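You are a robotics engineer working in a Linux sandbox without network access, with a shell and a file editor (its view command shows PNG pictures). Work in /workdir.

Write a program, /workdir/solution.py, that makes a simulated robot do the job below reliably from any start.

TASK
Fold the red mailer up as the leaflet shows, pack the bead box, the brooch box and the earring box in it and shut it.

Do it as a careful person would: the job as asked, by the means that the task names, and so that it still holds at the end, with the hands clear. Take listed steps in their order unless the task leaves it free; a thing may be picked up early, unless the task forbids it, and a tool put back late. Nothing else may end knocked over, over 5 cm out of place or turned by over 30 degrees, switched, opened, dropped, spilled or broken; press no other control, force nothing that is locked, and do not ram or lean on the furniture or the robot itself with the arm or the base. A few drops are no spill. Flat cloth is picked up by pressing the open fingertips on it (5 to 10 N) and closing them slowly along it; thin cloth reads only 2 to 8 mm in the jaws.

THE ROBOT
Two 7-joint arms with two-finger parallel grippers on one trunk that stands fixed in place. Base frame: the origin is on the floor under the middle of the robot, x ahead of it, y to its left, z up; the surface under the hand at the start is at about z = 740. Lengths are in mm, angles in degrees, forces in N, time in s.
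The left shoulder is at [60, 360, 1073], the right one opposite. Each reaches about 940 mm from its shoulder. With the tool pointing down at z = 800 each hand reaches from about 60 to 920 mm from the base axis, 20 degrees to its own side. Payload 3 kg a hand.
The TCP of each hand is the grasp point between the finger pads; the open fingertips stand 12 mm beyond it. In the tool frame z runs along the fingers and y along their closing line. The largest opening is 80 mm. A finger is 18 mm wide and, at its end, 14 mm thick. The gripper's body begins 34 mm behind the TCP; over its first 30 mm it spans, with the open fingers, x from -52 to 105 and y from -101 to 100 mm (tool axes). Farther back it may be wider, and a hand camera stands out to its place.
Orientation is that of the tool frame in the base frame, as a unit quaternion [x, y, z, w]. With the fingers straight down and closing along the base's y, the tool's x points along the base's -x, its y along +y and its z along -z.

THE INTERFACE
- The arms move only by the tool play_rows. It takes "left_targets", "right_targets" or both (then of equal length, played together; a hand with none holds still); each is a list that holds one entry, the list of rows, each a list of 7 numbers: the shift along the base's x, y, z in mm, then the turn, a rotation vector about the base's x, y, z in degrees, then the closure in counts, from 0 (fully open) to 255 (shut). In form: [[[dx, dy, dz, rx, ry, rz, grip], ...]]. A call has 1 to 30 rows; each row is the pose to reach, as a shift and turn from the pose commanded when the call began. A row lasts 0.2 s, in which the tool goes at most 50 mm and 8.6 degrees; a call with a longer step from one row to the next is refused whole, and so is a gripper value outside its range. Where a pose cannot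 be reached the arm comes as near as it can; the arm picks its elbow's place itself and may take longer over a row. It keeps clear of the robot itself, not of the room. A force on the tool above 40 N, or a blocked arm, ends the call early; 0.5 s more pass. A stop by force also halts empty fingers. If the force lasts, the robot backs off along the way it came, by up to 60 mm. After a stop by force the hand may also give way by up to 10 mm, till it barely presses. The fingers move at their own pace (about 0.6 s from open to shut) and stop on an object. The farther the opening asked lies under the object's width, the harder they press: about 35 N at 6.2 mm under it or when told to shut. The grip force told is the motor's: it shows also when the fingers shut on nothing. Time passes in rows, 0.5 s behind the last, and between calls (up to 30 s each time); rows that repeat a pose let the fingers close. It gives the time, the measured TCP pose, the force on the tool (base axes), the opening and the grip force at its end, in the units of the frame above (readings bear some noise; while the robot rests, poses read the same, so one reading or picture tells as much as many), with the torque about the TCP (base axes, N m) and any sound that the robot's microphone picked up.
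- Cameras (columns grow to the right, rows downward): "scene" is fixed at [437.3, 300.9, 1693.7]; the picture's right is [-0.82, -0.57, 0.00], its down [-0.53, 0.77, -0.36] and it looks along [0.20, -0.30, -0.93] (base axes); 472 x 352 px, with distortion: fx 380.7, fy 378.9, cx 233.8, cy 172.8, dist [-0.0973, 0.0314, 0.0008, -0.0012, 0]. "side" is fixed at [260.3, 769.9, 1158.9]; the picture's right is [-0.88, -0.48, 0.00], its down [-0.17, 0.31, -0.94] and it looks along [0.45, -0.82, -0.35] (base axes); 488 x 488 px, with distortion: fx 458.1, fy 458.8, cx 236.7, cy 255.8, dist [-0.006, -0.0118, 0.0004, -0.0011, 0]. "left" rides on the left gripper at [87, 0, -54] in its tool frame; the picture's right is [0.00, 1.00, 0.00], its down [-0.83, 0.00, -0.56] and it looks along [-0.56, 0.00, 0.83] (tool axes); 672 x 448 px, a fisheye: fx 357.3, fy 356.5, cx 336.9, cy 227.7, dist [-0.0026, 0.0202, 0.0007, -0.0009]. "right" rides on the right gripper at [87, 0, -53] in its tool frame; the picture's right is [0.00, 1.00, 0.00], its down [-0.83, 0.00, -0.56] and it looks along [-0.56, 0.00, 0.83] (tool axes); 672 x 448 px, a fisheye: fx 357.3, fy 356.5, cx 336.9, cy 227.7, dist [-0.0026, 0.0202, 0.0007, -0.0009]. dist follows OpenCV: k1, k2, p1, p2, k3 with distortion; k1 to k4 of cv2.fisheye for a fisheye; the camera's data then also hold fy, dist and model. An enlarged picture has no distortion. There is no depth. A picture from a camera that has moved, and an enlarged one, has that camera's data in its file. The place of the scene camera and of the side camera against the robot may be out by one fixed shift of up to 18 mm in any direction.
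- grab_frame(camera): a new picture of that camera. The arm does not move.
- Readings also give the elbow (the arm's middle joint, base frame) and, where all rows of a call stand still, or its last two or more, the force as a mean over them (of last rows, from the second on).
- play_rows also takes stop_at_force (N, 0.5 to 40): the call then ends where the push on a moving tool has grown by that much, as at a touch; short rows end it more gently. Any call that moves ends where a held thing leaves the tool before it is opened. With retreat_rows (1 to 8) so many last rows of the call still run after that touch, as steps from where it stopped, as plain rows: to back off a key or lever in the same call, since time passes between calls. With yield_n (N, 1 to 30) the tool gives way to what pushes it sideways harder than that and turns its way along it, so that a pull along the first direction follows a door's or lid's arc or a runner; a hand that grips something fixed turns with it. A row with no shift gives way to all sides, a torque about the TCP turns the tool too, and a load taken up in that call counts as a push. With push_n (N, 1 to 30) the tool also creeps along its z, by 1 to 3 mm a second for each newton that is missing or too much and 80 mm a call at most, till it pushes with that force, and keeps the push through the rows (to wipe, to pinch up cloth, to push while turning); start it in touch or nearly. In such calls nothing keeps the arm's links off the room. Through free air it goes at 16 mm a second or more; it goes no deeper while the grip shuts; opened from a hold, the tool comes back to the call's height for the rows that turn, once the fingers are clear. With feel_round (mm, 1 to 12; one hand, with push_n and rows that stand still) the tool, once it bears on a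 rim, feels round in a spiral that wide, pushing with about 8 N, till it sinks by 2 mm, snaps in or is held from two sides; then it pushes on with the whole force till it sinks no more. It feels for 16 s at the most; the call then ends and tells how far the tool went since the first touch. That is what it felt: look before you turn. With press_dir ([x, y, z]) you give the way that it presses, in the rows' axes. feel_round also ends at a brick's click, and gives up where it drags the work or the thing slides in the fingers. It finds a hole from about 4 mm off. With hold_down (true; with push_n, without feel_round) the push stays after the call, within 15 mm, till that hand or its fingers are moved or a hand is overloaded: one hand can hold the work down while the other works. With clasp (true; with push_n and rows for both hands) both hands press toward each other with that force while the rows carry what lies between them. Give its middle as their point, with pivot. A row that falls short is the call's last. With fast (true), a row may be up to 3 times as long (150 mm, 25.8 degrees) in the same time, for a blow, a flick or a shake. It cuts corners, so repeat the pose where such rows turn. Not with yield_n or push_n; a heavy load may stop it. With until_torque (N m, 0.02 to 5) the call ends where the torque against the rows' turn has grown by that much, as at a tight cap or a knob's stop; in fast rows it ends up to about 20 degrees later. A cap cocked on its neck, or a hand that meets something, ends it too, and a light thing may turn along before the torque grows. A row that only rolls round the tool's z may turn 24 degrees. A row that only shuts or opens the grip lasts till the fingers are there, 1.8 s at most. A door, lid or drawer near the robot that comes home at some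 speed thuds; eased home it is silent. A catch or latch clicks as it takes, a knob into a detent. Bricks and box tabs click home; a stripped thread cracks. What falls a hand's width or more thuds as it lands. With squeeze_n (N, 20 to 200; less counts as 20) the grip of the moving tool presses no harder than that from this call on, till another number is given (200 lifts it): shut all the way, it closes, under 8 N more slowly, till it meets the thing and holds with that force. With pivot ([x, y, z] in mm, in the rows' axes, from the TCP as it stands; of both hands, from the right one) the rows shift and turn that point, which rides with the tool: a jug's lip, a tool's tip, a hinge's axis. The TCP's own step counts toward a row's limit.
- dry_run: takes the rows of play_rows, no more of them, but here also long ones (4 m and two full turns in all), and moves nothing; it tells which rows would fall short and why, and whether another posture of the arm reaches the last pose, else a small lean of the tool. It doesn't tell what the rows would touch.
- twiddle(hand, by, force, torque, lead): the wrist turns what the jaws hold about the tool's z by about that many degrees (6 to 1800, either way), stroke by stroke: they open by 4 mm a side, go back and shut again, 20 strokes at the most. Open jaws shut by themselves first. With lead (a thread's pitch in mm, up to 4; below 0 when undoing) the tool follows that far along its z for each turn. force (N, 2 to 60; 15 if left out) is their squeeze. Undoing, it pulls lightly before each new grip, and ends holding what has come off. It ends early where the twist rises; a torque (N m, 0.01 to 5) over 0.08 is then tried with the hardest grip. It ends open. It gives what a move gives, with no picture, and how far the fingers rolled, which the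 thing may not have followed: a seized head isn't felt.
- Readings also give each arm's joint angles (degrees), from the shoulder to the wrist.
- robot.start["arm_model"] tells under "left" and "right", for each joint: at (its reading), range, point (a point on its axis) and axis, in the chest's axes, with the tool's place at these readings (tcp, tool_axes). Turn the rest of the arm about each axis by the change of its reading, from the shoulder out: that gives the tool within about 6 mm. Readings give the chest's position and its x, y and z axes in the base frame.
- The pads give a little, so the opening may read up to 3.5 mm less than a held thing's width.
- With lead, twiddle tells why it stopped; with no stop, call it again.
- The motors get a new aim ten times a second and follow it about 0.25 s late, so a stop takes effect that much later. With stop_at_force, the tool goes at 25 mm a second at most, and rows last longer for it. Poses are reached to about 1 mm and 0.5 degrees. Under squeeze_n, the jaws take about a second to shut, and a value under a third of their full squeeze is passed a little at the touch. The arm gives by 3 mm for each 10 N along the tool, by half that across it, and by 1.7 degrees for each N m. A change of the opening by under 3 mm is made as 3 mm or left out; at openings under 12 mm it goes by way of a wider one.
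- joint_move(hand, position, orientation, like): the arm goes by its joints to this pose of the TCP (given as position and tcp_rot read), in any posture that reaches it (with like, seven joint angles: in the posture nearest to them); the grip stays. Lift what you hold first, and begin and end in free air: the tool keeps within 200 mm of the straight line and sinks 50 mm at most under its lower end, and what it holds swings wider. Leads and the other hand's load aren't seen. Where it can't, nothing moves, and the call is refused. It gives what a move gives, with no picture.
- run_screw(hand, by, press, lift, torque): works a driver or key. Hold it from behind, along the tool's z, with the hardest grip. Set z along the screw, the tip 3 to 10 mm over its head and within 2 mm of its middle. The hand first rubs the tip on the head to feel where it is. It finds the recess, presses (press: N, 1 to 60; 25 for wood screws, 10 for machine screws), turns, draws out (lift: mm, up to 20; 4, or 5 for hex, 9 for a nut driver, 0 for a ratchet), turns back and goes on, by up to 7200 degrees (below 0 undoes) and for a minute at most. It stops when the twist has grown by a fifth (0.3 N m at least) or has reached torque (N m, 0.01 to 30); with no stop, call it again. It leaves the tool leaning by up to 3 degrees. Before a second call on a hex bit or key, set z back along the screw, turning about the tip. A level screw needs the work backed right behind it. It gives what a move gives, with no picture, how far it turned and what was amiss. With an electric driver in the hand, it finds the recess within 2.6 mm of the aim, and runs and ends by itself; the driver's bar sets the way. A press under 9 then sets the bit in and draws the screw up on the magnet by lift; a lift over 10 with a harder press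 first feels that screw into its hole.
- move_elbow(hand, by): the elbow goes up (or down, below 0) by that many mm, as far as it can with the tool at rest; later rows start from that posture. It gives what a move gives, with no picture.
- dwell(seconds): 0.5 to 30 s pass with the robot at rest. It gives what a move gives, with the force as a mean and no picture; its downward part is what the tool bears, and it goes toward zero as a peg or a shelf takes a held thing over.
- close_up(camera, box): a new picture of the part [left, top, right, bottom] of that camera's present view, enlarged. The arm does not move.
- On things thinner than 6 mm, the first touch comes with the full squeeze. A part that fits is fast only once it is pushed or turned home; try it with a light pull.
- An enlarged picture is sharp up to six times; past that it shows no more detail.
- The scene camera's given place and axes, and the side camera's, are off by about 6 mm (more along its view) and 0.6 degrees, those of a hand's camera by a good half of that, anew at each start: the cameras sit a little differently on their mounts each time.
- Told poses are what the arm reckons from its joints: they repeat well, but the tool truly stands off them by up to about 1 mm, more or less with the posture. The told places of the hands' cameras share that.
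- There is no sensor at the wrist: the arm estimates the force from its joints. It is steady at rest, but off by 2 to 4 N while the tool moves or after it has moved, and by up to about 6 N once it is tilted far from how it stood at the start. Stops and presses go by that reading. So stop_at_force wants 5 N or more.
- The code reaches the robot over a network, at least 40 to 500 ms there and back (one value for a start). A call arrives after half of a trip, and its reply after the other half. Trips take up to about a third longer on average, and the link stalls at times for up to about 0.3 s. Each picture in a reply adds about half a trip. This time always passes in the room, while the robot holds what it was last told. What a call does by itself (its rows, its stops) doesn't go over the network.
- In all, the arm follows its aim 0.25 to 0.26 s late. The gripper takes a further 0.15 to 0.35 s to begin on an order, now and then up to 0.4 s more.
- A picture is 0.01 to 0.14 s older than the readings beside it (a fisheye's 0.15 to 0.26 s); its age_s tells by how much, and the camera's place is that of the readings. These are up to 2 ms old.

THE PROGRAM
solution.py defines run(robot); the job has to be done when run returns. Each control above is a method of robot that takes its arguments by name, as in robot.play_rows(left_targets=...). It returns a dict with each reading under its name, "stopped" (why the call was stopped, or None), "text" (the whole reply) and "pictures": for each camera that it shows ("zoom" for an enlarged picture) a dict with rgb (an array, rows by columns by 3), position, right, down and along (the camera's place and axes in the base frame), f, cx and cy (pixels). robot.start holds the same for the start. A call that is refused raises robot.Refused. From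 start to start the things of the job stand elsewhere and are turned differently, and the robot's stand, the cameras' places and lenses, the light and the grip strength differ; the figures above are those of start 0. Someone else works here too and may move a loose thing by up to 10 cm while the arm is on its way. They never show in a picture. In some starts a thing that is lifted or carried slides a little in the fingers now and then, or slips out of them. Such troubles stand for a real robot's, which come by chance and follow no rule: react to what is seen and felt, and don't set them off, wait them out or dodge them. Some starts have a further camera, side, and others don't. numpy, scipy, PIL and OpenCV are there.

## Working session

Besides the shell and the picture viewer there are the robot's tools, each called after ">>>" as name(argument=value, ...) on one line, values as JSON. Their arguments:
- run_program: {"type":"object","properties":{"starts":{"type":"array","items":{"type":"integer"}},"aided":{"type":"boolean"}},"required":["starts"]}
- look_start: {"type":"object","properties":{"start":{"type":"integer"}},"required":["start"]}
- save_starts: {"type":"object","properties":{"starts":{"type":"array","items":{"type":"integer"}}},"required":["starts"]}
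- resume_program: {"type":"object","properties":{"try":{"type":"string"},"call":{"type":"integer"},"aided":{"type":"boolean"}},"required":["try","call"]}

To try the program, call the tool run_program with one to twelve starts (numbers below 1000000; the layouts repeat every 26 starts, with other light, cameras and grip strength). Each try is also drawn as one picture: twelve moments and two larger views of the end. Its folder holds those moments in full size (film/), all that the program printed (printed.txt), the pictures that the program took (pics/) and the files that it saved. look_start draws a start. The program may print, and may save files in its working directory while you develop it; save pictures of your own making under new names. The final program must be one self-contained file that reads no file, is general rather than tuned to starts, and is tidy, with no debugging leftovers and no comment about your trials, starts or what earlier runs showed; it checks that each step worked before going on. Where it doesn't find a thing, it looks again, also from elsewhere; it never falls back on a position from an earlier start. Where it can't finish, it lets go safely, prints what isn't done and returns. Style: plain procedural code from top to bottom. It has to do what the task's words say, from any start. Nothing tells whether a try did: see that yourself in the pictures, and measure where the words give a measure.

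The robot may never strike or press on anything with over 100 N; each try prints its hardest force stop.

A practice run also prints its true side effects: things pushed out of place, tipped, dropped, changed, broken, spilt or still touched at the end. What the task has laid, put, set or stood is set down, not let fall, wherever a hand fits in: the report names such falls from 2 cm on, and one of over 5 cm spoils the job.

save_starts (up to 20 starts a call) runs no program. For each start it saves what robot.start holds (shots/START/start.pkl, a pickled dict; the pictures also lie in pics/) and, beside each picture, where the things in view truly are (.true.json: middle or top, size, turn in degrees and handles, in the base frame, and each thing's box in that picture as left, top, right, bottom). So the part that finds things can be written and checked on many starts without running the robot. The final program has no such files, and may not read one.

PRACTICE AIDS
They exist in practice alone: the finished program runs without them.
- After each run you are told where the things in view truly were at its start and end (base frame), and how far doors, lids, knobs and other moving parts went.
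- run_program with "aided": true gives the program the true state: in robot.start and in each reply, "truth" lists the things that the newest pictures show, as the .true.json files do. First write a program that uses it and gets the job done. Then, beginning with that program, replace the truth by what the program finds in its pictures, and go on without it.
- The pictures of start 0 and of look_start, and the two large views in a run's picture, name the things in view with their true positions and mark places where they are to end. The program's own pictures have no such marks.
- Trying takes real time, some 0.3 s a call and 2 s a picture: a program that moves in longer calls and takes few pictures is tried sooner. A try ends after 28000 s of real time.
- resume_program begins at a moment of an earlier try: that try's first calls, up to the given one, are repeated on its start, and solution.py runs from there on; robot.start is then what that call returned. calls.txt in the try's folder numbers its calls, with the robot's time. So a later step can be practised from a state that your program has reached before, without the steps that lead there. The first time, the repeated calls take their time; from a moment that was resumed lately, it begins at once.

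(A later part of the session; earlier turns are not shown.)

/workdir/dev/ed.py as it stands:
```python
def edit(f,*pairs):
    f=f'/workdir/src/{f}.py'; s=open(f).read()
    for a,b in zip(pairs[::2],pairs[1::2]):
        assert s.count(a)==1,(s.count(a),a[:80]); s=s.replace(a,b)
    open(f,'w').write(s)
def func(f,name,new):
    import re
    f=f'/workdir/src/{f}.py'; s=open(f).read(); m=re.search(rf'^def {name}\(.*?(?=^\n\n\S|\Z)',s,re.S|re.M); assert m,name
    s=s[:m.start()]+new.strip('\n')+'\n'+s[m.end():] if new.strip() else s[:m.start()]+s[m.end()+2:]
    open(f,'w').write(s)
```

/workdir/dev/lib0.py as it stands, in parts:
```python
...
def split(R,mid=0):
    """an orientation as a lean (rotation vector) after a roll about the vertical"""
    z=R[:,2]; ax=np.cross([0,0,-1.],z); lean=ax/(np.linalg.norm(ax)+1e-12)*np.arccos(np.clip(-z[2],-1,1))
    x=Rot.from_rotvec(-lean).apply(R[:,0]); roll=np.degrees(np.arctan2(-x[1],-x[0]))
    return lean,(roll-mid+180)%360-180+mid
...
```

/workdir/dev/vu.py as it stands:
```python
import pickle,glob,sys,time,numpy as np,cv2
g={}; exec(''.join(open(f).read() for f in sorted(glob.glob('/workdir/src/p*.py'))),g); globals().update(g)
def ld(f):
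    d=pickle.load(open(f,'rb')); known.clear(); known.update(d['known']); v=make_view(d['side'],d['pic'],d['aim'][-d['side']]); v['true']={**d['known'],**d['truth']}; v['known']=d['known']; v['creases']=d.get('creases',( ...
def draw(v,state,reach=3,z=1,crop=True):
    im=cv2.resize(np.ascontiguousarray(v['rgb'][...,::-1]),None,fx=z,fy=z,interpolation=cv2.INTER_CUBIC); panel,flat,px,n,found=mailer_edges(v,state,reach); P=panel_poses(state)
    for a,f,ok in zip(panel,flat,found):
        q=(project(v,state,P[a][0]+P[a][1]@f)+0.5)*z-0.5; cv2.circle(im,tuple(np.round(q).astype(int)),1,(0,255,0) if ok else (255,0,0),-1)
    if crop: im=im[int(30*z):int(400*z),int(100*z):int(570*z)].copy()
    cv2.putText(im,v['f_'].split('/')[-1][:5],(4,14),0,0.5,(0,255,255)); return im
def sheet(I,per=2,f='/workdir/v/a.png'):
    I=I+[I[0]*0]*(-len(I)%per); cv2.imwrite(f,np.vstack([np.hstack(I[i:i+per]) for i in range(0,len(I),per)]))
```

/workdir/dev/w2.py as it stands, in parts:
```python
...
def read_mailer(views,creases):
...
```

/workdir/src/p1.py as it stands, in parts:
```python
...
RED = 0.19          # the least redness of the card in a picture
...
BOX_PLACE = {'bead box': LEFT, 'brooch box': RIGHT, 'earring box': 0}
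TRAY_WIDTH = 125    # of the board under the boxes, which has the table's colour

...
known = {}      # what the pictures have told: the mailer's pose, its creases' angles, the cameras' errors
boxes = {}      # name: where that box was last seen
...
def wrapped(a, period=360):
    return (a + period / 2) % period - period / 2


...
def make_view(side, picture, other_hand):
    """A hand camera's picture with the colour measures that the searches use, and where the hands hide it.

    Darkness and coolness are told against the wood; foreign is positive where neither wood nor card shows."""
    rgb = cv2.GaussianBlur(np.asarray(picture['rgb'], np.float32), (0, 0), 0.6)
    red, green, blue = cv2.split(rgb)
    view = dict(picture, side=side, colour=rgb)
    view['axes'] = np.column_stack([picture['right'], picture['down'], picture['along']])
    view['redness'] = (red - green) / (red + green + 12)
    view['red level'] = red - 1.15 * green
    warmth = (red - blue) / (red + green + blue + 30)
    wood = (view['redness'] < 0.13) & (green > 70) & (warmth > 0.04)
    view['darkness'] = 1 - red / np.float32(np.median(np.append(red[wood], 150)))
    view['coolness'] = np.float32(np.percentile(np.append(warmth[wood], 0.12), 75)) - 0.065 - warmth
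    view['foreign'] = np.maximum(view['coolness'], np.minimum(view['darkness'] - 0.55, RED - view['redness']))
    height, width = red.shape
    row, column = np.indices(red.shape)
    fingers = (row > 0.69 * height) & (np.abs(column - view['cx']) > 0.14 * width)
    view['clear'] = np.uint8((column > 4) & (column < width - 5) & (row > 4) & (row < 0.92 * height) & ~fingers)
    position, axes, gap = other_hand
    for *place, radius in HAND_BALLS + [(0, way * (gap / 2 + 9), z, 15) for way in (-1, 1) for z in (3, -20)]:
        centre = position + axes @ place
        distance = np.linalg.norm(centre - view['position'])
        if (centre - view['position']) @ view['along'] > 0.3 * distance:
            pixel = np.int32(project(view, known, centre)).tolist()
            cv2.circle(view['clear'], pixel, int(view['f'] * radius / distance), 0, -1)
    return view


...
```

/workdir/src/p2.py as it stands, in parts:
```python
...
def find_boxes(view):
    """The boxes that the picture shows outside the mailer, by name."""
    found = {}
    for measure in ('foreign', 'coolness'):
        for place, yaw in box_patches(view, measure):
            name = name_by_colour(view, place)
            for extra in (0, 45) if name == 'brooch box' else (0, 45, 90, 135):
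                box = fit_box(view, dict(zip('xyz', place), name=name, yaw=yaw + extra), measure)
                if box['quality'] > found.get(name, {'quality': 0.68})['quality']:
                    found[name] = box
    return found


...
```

View /workdir/v/a.png

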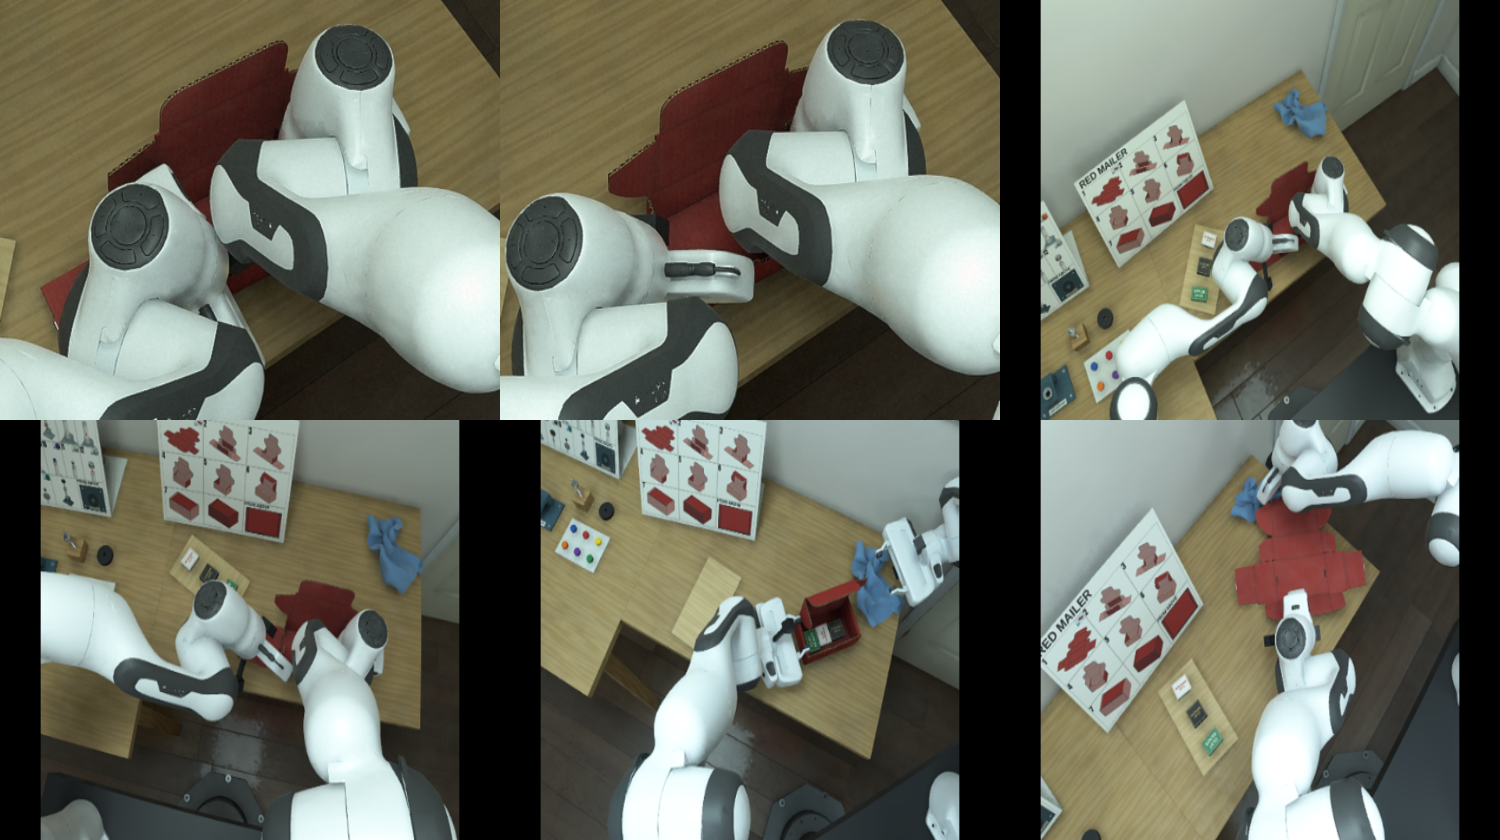

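```bash
cd /workdir; grep -h -B2 -A4 "VISION WRONG" runs/036_start106/log.txt runs/036_start118/log.txt | grep -v '^  !' | cut -c1-220; grep -A12 "^7 pack" runs/036_start126/log.txt | cut -c1-150; ls runs/036_start126/*boxes.pkl | tr '\n' ' '; cd dev; cat > q6.py <<'EOF'
from vu import *
I=[]
for f in sorted(glob.glob('/workdir/runs/036_start126/v02*boxes.pkl'))[:6]:
    v=ld(f); im=np.ascontiguousarray(v['rgb'][...,::-1]); I.append(cv2.resize(im,None,fx=0.75,fy=0.75))
for r in ('036_start127','036_start125','034_start77','034_start60','034_start57'):
    for f in sorted(glob.glob(f'/workdir/runs/{r}/v0*_look.pkl'))[-2:]:
        v=ld(f)
        if known['lid']>70:
            s,sh=read_mailer([v],v['creases']); print(r,f[-14:],round(sh,2),{k:round(s[k],1) for k in('lid','back','front','tuck')},'prior',round(known['back'],1))
            if len(I)<9: I.append(cv2.resize(draw(v,s,crop=False),None,fx=0.75,fy=0.75))
sheet(I,3)
EOF
python q6.py
```

```text
  look r  c230 t542 M-0.3,-0.6,-0.0 F=84 B=82 Rfe=81 Rbe=80 Ro=51 Rt=47 Ri=66
       saw 0.85 err 0.0,1.1,0.1 F=67/84 Ri=54/66
  VISION WRONG
  roll_flap c243 t569 M-1.0,0.6,-0.3 F=90 B=78 Lfe=79 Lbe=78 Rfe=89 Rbe=89 Ro=88 Rt=58 Ri=87
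--
  look r  c277 t619 M-0.2,0.0,0.2 F=90 B=83 Rfe=90 Rbe=89 Ro=90 Rt=76 Ri=104
       saw 0.87 err 0.5,-0.3,-0.2 F=99/90 Rbe=77/89 Rt=47/76 Ri=54/104
  VISION WRONG
  roll_flap c290 t646 M-0.2,1.0,0.0 F=90 B=83 Lfe=79 Lbe=79 Rfe=90 Rbe=89 Ro=90 Rt=76 Ri=103
7 pack_box ('bead box',) c267 t572
  boxes ea:q1.00,1.6,1.0,1 br:q0.77,0.3,1.3,-0 be:q0.98,0.4,0.6,-0
  boxes ea:q1.00,3.3,0.2,0
  TROUBLE the bead box is no longer where it was
  trouble c271 t580 M0.2,-0.6,0.2 Lfe=89 Lo=90 Lt=90 Li=90 Rfe=89 Ro=90 Rt=91 Ri=89
  recover
  look lr F,B,lid,tuck c287 t605 M0.1,-1.1,0.2 Rfe=89 Ro=90 Rt=91 Ri=89
       saw 0.92 err -0.2,1.4,-0.3 Rt=85/91 Ri=95/89
  boxes ea:q1.00,1.7,1.4,1
  boxes ea:q1.00,0.3,-0.1,1
  boxes ea:q1.00,-0.2,1.0,0 br:q0.73,-0.2,1.0,-0
  boxes ea:q0.89,1.5,-0.0,-1
  boxes ea:q1.00,1.4,1.4,1
runs/036_start126/v0020_boxes.pkl runs/036_start126/v0269_boxes.pkl runs/036_start126/v0271_boxes.pkl runs/036_start126/v0289_boxes.pkl runs/036_start126/v0291_boxes.pkl runs/036_start126/v0293_boxes.pkl runs/036_start126/v0295_boxes.pkl runs/036_start126/v0297_boxes.pkl runs/036_start126/v0299_boxes.pkl runs/036_start126/v0317_boxes.pkl runs/036_start126/v0319_boxes.pkl runs/036_start126/v0321_boxes.pkl runs/036_start126/v0323_boxes.pkl runs/036_start126/v0325_boxes.pkl 036_start127 v0419_look.pkl 0.87 {'lid': np.float64(82.0), 'back': np.float64(92.2), 'front': np.float64(88.2), 'tuck': np.float64(86.9)} prior 91.6
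036_start127 v0446_look.pkl 0.87 {'lid': np.float64(81.9), 'back': np.float64(92.1), 'front': np.float64(88.2), 'tuck': np.float64(86.7)} prior 92.3
036_start125 v0413_look.pkl 0.86 {'lid': np.float64(90.0), 'back': np.float64(92.7), 'front': np.float64(87.9), 'tuck': np.float64(89.0)} prior 91.6
034_start77 v0413_look.pkl 0.86 {'lid': np.float64(90.0), 'back': np.float64(92.3), 'front': np.float64(88.3), 'tuck': np.float64(89.0)} prior 91.6
034_start60 v0410_look.pkl 0.85 {'lid': np.float64(90.0), 'back': np.float64(93.2), 'front': np.float64(88.3), 'tuck': np.float64(89.0)} prior 90.9
034_start57 v0476_look.pkl 0.86 {'lid': np.float64(90.0), 'back': np.float64(92.5), 'front': np.float64(88.1), 'tuck': np.float64(89.0)} prior 91.3
```

View /workdir/v/a.png

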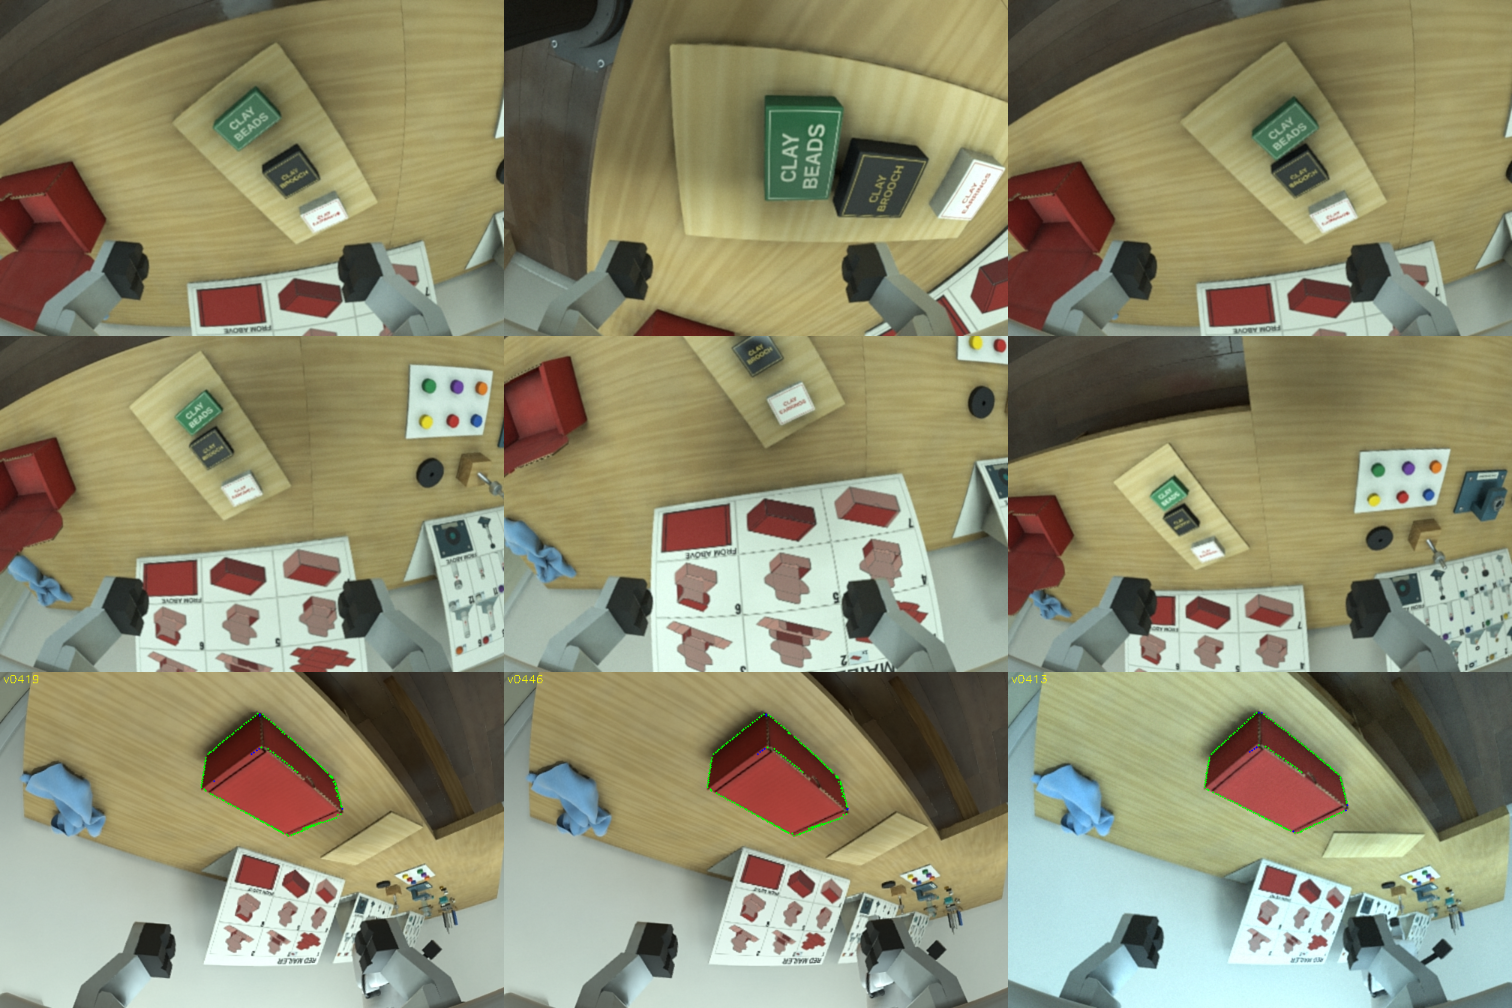

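```bash
cd /workdir/dev; cat > e4.py <<'EOF'
from ed import *
edit('p1',"""    height, width = red.shape
""","""    view['green'] = -0.2 - view['redness']
    view['black'] = np.min([view['darkness'] - 0.55, RED - view['redness'], -view['green']], axis=0)
    view['white'] = np.min([view['coolness'], 0.55 - view['darkness'], -view['green']], axis=0)
    height, width = red.shape
""")
edit('p2',"for measure in ('foreign', 'coolness'):","for measure in BOX_MEASURES:")
edit('p1',"TRAY_WIDTH =","BOX_MEASURES = ('foreign', 'coolness', 'green', 'black', 'white')\nTRAY_WIDTH =")
EOF
python e4.py; cat > q7.py <<'EOF'
from vu import *
import vu
fs=sorted(glob.glob('/workdir/runs/036_*/v*boxes.pkl')+glob.glob('/workdir/runs/034_*/v*boxes.pkl'))[int(sys.argv[1])::2]
for f in fs:
    v=ld(f); o=[]
    for ms in (('foreign','coolness'),('foreign','coolness','green','black','white')):
        vu.g['BOX_MEASURES']=ms; t0=time.time(); b=find_boxes(v); T=v['T']
        o.append({n[:2]:(round(x['quality'],2),round(float(np.hypot(x['x']-T[n]['centre'][0],x['y']-T[n]['centre'][1])),1) if n in T else None,round(wrapped(x['yaw']-T[n]['yaw'],90 if n[:2]=='br' else 180)) if n in T else None) for n,x in sorted(b.items())})
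    bad=any(x[1] is None or x[1]>3 or abs(x[2])>3 for x in o[1].values())
    if bad or o[0].keys()!=o[1].keys(): print(f.split('/')[-2][4:],f[-14:-10],' '.join(f'{k}{x[0]},{x[1]},{x[2]}' for k,x in o[0].items()),'->',' '.join(f'{k}{x[0]},{x[1]},{x[2]}' for k,x in o[1].items()),round(time.time()-t0,1))
print(len(fs))
EOF
(timeout 170 python q7.py 0 > o1.txt &  timeout 170 python q7.py 1 > o2.txt; wait); sort o1.txt o2.txt
```

```text
(no output)
```

```bash
cd /workdir; ls src dev runs | head -150; wc -l src/*.py
```

```text
dev:
A.pkl
B.pkl
b1.py
b2.py
b3.py
b4.py
b5.py
b6.py
bik.py
d1.py
d2.py
d3.out
d3.py
d4.py
d5.py
e1.py
e10.py
e11.py
e12.py
e13.py
e14.py
e15.py
e16.py
e17.py
e18.py
e19.py
e2.py
e20.py
e3.py
e4.py
e5.py
e6.py
e7.py
e8.py
e9.py
ed.py
el.py
env.py
go.sh
kin.py
l1.py
l10.py
l11.py
l2.py
l2a.txt
l3.py
l4.py
l4b.py
l5.py
l6.py
l7.py
l8.py
l9.py
last.sh
lib0.py
lib1.py
loc.out
loc.py
m1.py
m2.py
mir.py
mk.py
mk.sh
o1.txt
o2.txt
p2_pin.bak
p4_pin.bak
q1.py
q2.py
q3.py
q4.py
q5.py
q6.py
q7.py
rec.pkl
rec.py
rec2.pkl
s1.py
s2.py
s3.py
scan.pkl
scan.py
scan2.py
sim.py
st1.pkl
st10.pkl
st2.pkl
st3.pkl
st4.pkl
st5.pkl
st6.pkl
st7.pkl
st8.pkl
st9.pkl
st9b.pkl
st_failed.pkl
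st_shut.pkl
t.py
t1.py
t2.py
t3.py
t4.py
t5.py
t6.py
top.py
top2.py
u1.py
u1_good026.py
vt.py
vt1.py
vt10.py
vt11.py
vt2.py
vt3.py
vt4.py
vt5.py
vt6.py
vt7.py
vt8.py
vt9.py
vu.py
vu1.py
vu2.py
vu3.py
w0.py
w1.py
w2.py
w3.py
w4.py

runs:
003_start2
004_start9
005_start9
006_start9
007_start9
008_start9
009_start9
010_start9
011_start9
012_start9
013_start9
014_start9
015_start2
016_start9
017_start9
018_start9
019_start9
020_start9
  430 src/p1.py
  177 src/p2.py
  203 src/p3.py
  792 src/p4.py
 1602 total
```

```bash
cd /workdir; cat src/p4.py | head -420
```

```text
# ---------------------------------------------------------------- finding the blank

def survey():
    """Look over the table with both hands till the flat blank is found."""
    for x, y, lean in ((470, 0, 0), (520, -60, 10), (440, 60, -8)):
        axes = turn(V, -lean) @ DOWN
        views = [photograph(side, (vec(x, y - 30 - side * 200, 1070), axes, 80)) for side in NAME]
        place, quality = search_blank(views)
        if quality > 0.7:
            known.update(fit_mailer(views[1:], {**known, **place}, POSE_DOUBTS, (12, 6, 3))[0])
            return views
    raise Trouble('the flat mailer is not in sight')


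def prying_side():
    """The hand that the blank's front edge is turned to."""
    return RIGHT if -55 < known['yaw'] < 90 else LEFT


def lifting_finger(v, h):
    """That hand upright and open, with the back of its leading finger at this place before the base."""
    return tips(vec(prying_side() * 35, v, h), -H, prying_side() * U, 80, V, 14)


def find_blank():
    """Find the blank, the table's height, the errors of both cameras and the way to the workplace."""
    overviews, views = survey(), []
    first = prying_side()
    move(-first, (vec(*STAND_BY[-first]), DOWN, 80), rough=True)
    travel(first, lifting_finger(-55, 20))
    require(move(first, lifting_finger(-55, -25), step=2, touch=7), 'the table is not where it should be')
    height = measured(first)[0][2] - 12 - CARD
    lift_off(first, 100 * H)
    for side in (first, -first):
        views += [photograph(side, eye_pose(side, in_room(15 * V), heading, 325, tilt), 250)
                  for heading, tilt in CALIBRATION_VIEWS[side]]
        if side == first:
            move(side, (vec(*STAND_BY[side]), DOWN, 80), rough=True)
    mounts = {key: doubt for side in NAME for key, doubt in zip(mount_keys(side), (3, 3, 5, 0.4, 0.4, 0.4))}
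    state = fit_mailer(overviews + views, {**known, 'z': height}, {**POSE_DOUBTS, **mounts}, (16, 8, 4))[0]
    shares = [mailer_edges(view, state, 4)[4].mean() for view in overviews + views]
    require(min(shares) > 0.6, 'the pictures of the blank do not agree')
    known.update(state)
    boxes.update(find_boxes(overviews[0]))
    map_table(overviews + views)
    known['workplace'] = choose_workplace()


# ---------------------------------------------------------------- the front and back walls

def press_down(side, pose, give, load, unloaded):
    """Lower a hand from a pose that is just in touch till it bears that load; it gives so much for each N."""
    asked = 0
    for _ in range(7):
        asked += 0.9 * (load - (force(side)[2] - unloaded))
        move(side, shifted(pose, give * asked), step=2)
        if force(side)[2] - unloaded > load - 4:
            return
    raise Trouble('there is nothing to hold down')


def hold_flat(side, u, v, load, heading=0):
    """Hold the card down on the table with the open fingertips."""
    z, x = from_side(side, 53, heading)
    pose = tips(vec(u, v, CARD + 7 * cos(53)), z, x, 76)
    travel(side, shifted(pose, 30 * H))
    unloaded = force(side)[2]
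    move(side, shifted(pose, 2 * H), step=10)
    press_down(side, pose, -0.15 * (H + z * z[2]), load, unloaded)


def on_wall(end, angle, r, u, behind=0):
    """The point r from the crease of the front wall (end -1) or the back wall (+1), and so far behind it."""
    return vec(u, end * (HALF_DEPTH + r * cos(angle) + behind * sin(angle)),
               CARD / 2 + r * sin(angle) - behind * cos(angle))


def front_grip(side, angle, u=60, lean=24, r=40, width=None):
    """The pose in which the hand of that side has the front wall, standing at that angle, in its jaws."""
    down = V * cos(angle) - H * sin(angle)
    return tips(on_wall(-1, angle, r, side * u), down * cos(lean) - side * U * sin(lean), side * U, width)


def pinch_front(side, angle, u=60, lean=24, high=150):
    width = min(80, 56 + 1.5 * max(0, abs(angle - known['front']) - 18))
    travel(side, front_grip(side, angle, u, lean, 85, width), high=high)
    move(side, front_grip(side, angle, u, lean), step=15)
    jaws(side, 0)
    require(1.2 < opening(side) < 6, 'the front wall is not in the jaws')
    known['front'] = angle


def pry_front_up(side):
    """Press a fingertip against the front wall's edge and take the edge up along its arc."""
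    travel(side, lifting_finger(-124, 6))
    move(side, lifting_finger(-124, 0.3), lifting_finger(-119, 0.3), step=2)
    unloaded = force(side)[1]
    for edge in range(-117, -105):
        move(side, lifting_finger(edge, 0.3))
        if unloaded - force(side)[1] > 6:
            break
    arc = (2, 4, 7, 10, 15, 20, 27, 34, 41, 48, 55, 62, 68)
    move(side, *[lifting_finger(edge + WALL * (1 - cos(a)) + a / 60, 0.3 + 62 * sin(a)) for a in arc], step=7)
    wait(4)
    move(side, lifting_finger(-100, 52), lifting_finger(-125, 55), lifting_finger(-125, 100), step=20)
    known['front'] = 38


def carry_to_workplace(side):
    """Draw the mailer over the table by its front wall, which this hand holds."""
    origin, axes = mailer_frame()
    position, tool = axes.T @ (aim[side][0] - origin), axes.T @ aim[side][1]
    route = [(vec(x, y, known['z']) + turn(H, yaw) @ position, turn(H, yaw) @ tool, None)
             for x, y, yaw in choose_route()]
    lifted = [shifted(pose, 12 * H) for pose in [aim[side]] + route]
    move(side, *lifted, route[-1], step=15, swing=4, loaded=True)
    known.update(zip(('x', 'y', 'yaw'), known['workplace']))


def raise_back():
    """Hold the lid down and swing the base up over the back wall's crease, by the front wall."""
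    grip, held_at = aim[LEFT], known['front']

    def swung(base, front=None):
        front = np.interp(base, (0, 30, 84), (CARRY_ANGLE, 42, 22)) if front is None else front
        return pivoted(pivoted(grip, on_wall(-1, 0, 0, 0), -U, front - held_at), on_wall(1, 0, 0, 0), -U, base)

    hold_flat(RIGHT, 62, 152, 20)
    move(LEFT, *map(swung, (6, 12, 20, 30, 40, 50, 60, 72, 84)), step=12, swing=5, loaded=True)
    wait(7)
    move(LEFT, *map(swung, (70, 58, 48)), step=12, swing=5, loaded=True)
    lift_off(RIGHT, vec(150, 0, 30))
    move(LEFT, *[shifted(swung(base), 3 * H) for base in (35, 22, 10, 0)], swung(0, 75), swung(0, 90),
         step=12, swing=5, loaded=True)
    wait(3)
    move(LEFT, swung(0, CARRY_ANGLE), step=12, swing=5)
    known.update(front=48, back=40)


def let_go(side, width):
    jaws(side, width)
    position, axes, _ = aim[side]
    move(side, (position - 42 * axes[:, 2], axes, None), (position - 60 * axes[:, 2] + 10 * H, axes, None))


def lift_cloth(side, spot):
    """Pinch the cloth's end up, so that the blank can be drawn from under it. Gives the pose that lays it down."""
    inside = known['to cloth'] < 0
    inward = unit(vec(MAP_X[inside].mean(), MAP_Y[inside].mean(), known['z']) - spot)
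    axes = turn(V, -15) @ DOWN
    pose = (spot - 12 * axes[:, 2], axes, 64)
    travel(side, shifted(pose, 50 * H))
    for load in (9, 13):
        jaws(side, 64)
        move(side, shifted(pose, 30 * H))
        unloaded = force(side)[2]
        move(side, pose, step=4, touch=7)
        press_down(side, (*measured(side), None), -0.3 * H, load, unloaded)
        move(side, *[(*aim[side][:2], width) for width in np.linspace(60, 0, 16)])
        if opening(side) > 0.8:
            break
    move(side, (pose[0] + 45 * inward + 90 * H, axes, None), step=12)
    return pose[0] + 20 * inward + 10 * H, axes, None


def fetch_mailer(side):
    """Get the front wall up with this hand, and take the mailer to the workplace by it."""
    require(side == prying_side(), 'the mailer is not turned as it should be')
    heading = np.clip(known['yaw'], -98, -65 if side == LEFT else -92) - known['yaw']
    hold_flat(-side, -side * 50, 62, 27, heading)
    look(side, slack=15)
    if known['front'] < 25:
        pry_front_up(side)
    move(-side, shifted(aim[-side], 3 * H))
    pinch_front(side, CARRY_ANGLE, 35, 18, high=110)
    lift_off(-side, turn(H, -95 - known['yaw']) @ vec(-side * 130, 0, 120))
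    spot = spot_on_cloth()
    if spot is None:
        move(-side, (vec(*STAND_BY[-side]), DOWN, None), rough=True)
        carry_to_workplace(side)
    else:
        resting = lift_cloth(-side, spot)
        carry_to_workplace(side)
        move(-side, resting, step=12)
        jaws(-side, 70)
        move(-side, shifted(aim[-side], 150 * H))


def start_folding():
    """Bring the mailer to the workplace, with its front wall in the left hand, and start the back wall's fold."""
    if known['back'] > 25:
        return
    if prying_side() == RIGHT:
        fetch_mailer(RIGHT)
        let_go(RIGHT, 80)
        look(RIGHT, 'front', slack=50)
    fetch_mailer(LEFT)
    look(RIGHT)
    raise_back()
    let_go(LEFT, 80)
    park(LEFT)
    look(RIGHT, 'back', 'front')
    require(known['back'] > 25, 'the back wall did not come up')


def bear_on_wall(load):
    """Press the over-folded wall down with the right hand and hold it, so that its crease sets."""
    pose, unloaded, lowered = aim[RIGHT], force(RIGHT)[2] - 3, 0
    for _ in range(5):
        lowered += np.clip(0.45 * (load - (force(RIGHT)[2] - unloaded)), 0, 5)
        move(RIGHT, shifted(pose, -lowered * H), step=2)
        if force(RIGHT)[2] - unloaded > load - 2:
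            break
    wait(8)


def overfold_back():
    """Push the back wall, with the lid on it, far past upright so that it springs back to about upright."""
    offset, axes = panel_poses(known)['tuck']
    _, v, h = in_mailer(offset + axes @ (272 * V))
    rest = np.degrees(np.arctan2(h, v - HALF_DEPTH)) + 3

    def at_edge(angle):
        return tips(on_wall(1, angle, 220 + 0.3 * (angle - rest), 15, CARD / 2) + vec(0, 9, -24), *from_top(10, -4), 0)

    def on_face(angle, r, lean):
        corner = vec(0, 6.5 * sin(angle - lean), -2 * cos(angle))
        return tips(on_wall(1, angle, r, 15, CARD / 2) + corner, *from_top(10, lean))

    travel(RIGHT, shifted(at_edge(rest), 18 * V), high=h + 42)
    pushes = ((85, 0), (100, 0), (115, 5), (128, 12), (139, 20))
    move(RIGHT, *map(at_edge, np.linspace(rest, max(rest, 72), 6)),
         *[on_face(angle, 200, lean) for angle, lean in pushes], step=14)
    move(RIGHT, *[on_face(angle, r, 22) for angle, r in ((137, 150), (134, 100), (132, 60), (134, 46), (139, 46))],
         step=12)
    bear_on_wall(15)
    way_back = ((134, 60, 22), (134, 150, 22), (130, 205, 12), (110, 205, 0), (90, 205, 0), (72, 205, 0), (72, 250, 0))
    move(RIGHT, *[on_face(*place) for place in way_back], step=25)
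    known['back'] = 84


def overfold_front():
    hand = from_top(12, -5)

    def at_edge(angle):
        return tips(on_wall(-1, angle, WALL, 30, CARD / 2) + vec(0, -9, -19), *hand)

    def on_face(angle, r):
        return tips(on_wall(-1, angle, r, 30, CARD / 2) + vec(0, -6.5 * sin(angle), -2 * cos(angle)), *hand)

    travel(RIGHT, tips(vec(30, -128, 18), *hand, 0), high=120)
    move(RIGHT, *map(at_edge, (48, 60, 72, 85)), *[on_face(angle, 44) for angle in (100, 112, 125, 138)], step=10)
    bear_on_wall(15)
    move(RIGHT, on_face(115, 50), on_face(80, 55), tips(vec(30, -100, 90), *hand), step=25)
    known['front'] = 83


def fold_ears(side):
    """Start each ear's fold near its foot, then push both far past square so that they stay turned in."""
    def one_ear(end, angle, clear=0):
        behind = CARD / 2 + clear
        point = vec(side * (85 + 45 * cos(angle) + behind * sin(angle)),
                    end * (52.5 - 45 * sin(angle) + behind * cos(angle)), 14)
        if end < 0:
            return tips(point, *from_side(side, 40), 0, V, 14)
        return tips(point, *from_side(side, 40), np.interp(angle, (0, 75), (70, 30)), V)

    def between(u, width, h=30):
        return tips(vec(side * u, 0, h), *from_side(side, 24), width)

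    def both_ears(angle, r, fingers):
        return between(85 + r * cos(angle) + 1.4 * sin(angle), 2 * (54 - r * sin(angle) + 1.4 * cos(angle)) - fingers)

    travel(side, shifted(one_ear(1, 0, 10), side * 50 * U), high=110)
    for end, angle in ((1, 72), (-1, 78)):
        move(side, shifted(one_ear(end, 0, 10), side * 50 * U), one_ear(end, 0, 10), step=30)
        move(side, *[one_ear(end, a) for a in np.linspace(0, angle, 6)], step=6)
        wait(2)
        move(side, one_ear(end, angle - 25, 2), one_ear(end, 25, 4), shifted(one_ear(end, 25, 4), side * 45 * U),
             step=15)
    move(side, between(155, 76), between(117, 76), step=15)
    move(side, *[both_ears(a, 40, 0) for a in (35, 45, 55, 65, 75, 90)],
         *[both_ears(a, 26, 28) for a in (105, 120, 135)], step=5)
    wait(8)
    move(side, both_ears(110, 26, 28), between(150, 20, 40), step=15)
    known.update({f'{NAME[side]} front ear': 79, f'{NAME[side]} back ear': 79, 'front': 74, 'back': 74})


def stand_ends_up(side):
    """With the other hand holding the far flap, stand the front and back walls up and turn these ears in."""
    ears = f'{NAME[side]} front ear', f'{NAME[side]} back ear'
    hold_flat(-side, -side * 182, 0, 28)
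    look(side, slack=15)
    if side == RIGHT:
        for wall, overfold in (('back', overfold_back), ('front', overfold_front)):
            if known[wall] < 68:
                overfold()
                look(RIGHT, wall)
                require(known[wall] > 68, f'the {wall} wall does not stay up')
    fold_ears(side)
    look(side, *ears)
    require(min(known[ear] for ear in ears) > 58, f'the {NAME[side]} ears do not stay in')
    park(side)
    lift_off(-side, 90 * H)


# ---------------------------------------------------------------- the side walls

def raise_flap(side):
    """The other hand heaves the mailer by its front wall; this one goes under the flap and folds it up."""
    def under(angle, r=105):
        point = vec(side * (HALF_WIDTH + r * cos(angle) + 5 * sin(angle)), -30,
                    CARD / 2 + r * sin(angle) - 7 * cos(angle))
        return tips(point, *from_side(side, np.interp(angle, (25, 45, 90), (32, 20, 25))))

    grip = aim[-side]
    travel(side, tips(vec(side * 262, -30, 45), *from_side(side, 32), 0))
    move(-side, shifted(pivoted(grip, 0 * H, -V, side * 11), 38 * H), step=15, swing=4, loaded=True)
    move(side, under(27, 108), step=20)
    move(-side, grip, step=8, swing=3, loaded=True)
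    move(side, *map(under, (35, 45, 60, 75, 85, 93)), step=14)
    wait(5)
    move(side, under(70), under(48, 115), under(42, 165), step=25)
    known[f'{NAME[side]} wall'] = 46


def nudge_back_wall(side):
    """Push the back wall upright once more, so that its ear lies low enough for the flap to roll over it."""
    def behind(angle, r=198):
        return tips(on_wall(1, angle, r, side * 45, CARD / 2) + 9 * V, *from_top(side * 25), 0)

    travel(side, behind(62, 205), high=260)
    move(side, behind(70), behind(80), behind(89), behind(80), behind(78, 245), step=14)
    move(side, tips(vec(side * 200, -14, 260), *from_top(side * 25)))


def straddle(side, h, width, u=90.6, lean=0):
    """The hand over the side wall, with the pad of its outer finger against the wall's outside."""
    return tips(vec(side * u, -14, h), *from_top(side * lean), width, side * U)


def roll_flap(side):
    """Push the flap upright and roll it over the ears, till it hangs down inside between the jaws."""
    def pushing(u, h, width):
        return tips(vec(side * u, -14, h), *from_top(side * 45), width, -side * U, 14)

    top, inner = f'{NAME[side]} wall top', f'{NAME[side]} inner wall'
    if known[top] < 20:
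        poses = [pushing(200, 70, 0), pushing(165, 75, 0), pushing(130, 92, 10), pushing(105, 100, 30),
                 pushing(86, 102, 50), pushing(66, 96, 55)]
    else:
        poses = [straddle(side, h, 60, u, 45) for u, h in ((170, 36), (134, 40), (115, 46))]
    travel(side, poses[0])
    for pose in poses[1:] + [straddle(side, 50, 52, 94, 45), straddle(side, 46, 50, lean=35),
                             straddle(side, 46, 46, lean=18), straddle(side, 46, 44), straddle(side, 27, 40)]:
        move(side, pose, step=10, swing=5)
    known.update({top: 47, inner: 54})


def astride(side, *places):
    """Take the hand that straddles the side wall to these heights and openings, one after the other."""
    for h, width in places:
        move(side, *[straddle(side, h, width, min(85.6 + width / 2, 92) if width < 15 else 90.6)] * 2,
             step=3, firm=True)


def squeeze_wall(side):
    """Squeeze the inner wall up to the outer one, so that its tab slides along the floor to the slot."""
    astride(side, (27, 26), (27, 15), (27, 7))
    for _ in range(3):
        if opening(side) > 10.5:
            astride(side, (27, 24), (27, 7))
    astride(side, (27, 13), (21.5, 13), (21.5, 7))


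def hold_back_upright(side):
    """Pinch the lid's flat wing and hold the back wall upright by it, so that the far ear lies low."""
    def grip(u, v, h=120, width=60):
        return tips(vec(side * u, v, h), *from_side(side, 6), width)

    move(side, tips(vec(side * 190, -HALF_DEPTH, 130), *from_side(side, 50), 60), grip(185, 60), grip(140, 60))
    move(side, grip(104, 60), step=15)
    jaws(side, 0)
    require(1.2 < opening(side) < 6, 'the wing is not in the jaws')
    move(side, grip(104, HALF_DEPTH, width=0), step=4)


def seat_tab(side):
    """Press the tab into its slot with the palm on the wall's top. Tells whether it clicked home."""
    for deep in (11, 9.5, 8.5, 8.5):
        astride(side, (21.5, 13), (deep, 13))
        if sounds:
            return True
        astride(side, (21.5, 13), (21.5, 7), (deep, 7))
    return bool(sounds)


def build_side_wall(side):
    """While the other hand holds the front wall upright, roll this side's flap into a double wall."""
    wall, top, inner = (f'{NAME[side]} {part}' for part in ('wall', 'wall top', 'inner wall'))
    if known[wall] > 82 and known[inner] > 82:
        return
    look(side)
    park(side)
    pinch_front(-side, min(90, known['front'] + 14))
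    move(-side, front_grip(-side, 90), step=8, swing=5, loaded=True)
    known['front'] = 90
    if known[wall] < 30:
        raise_flap(side)
        look(side, wall)
        require(known[wall] > 30, f'the {NAME[side]} flap did not come up')
    if known['back'] < 82:
        nudge_back_wall(side)
    sounds.clear()
    roll_flap(side)
    squeeze_wall(side)
    if side == RIGHT:
        let_go(LEFT, 36)
```

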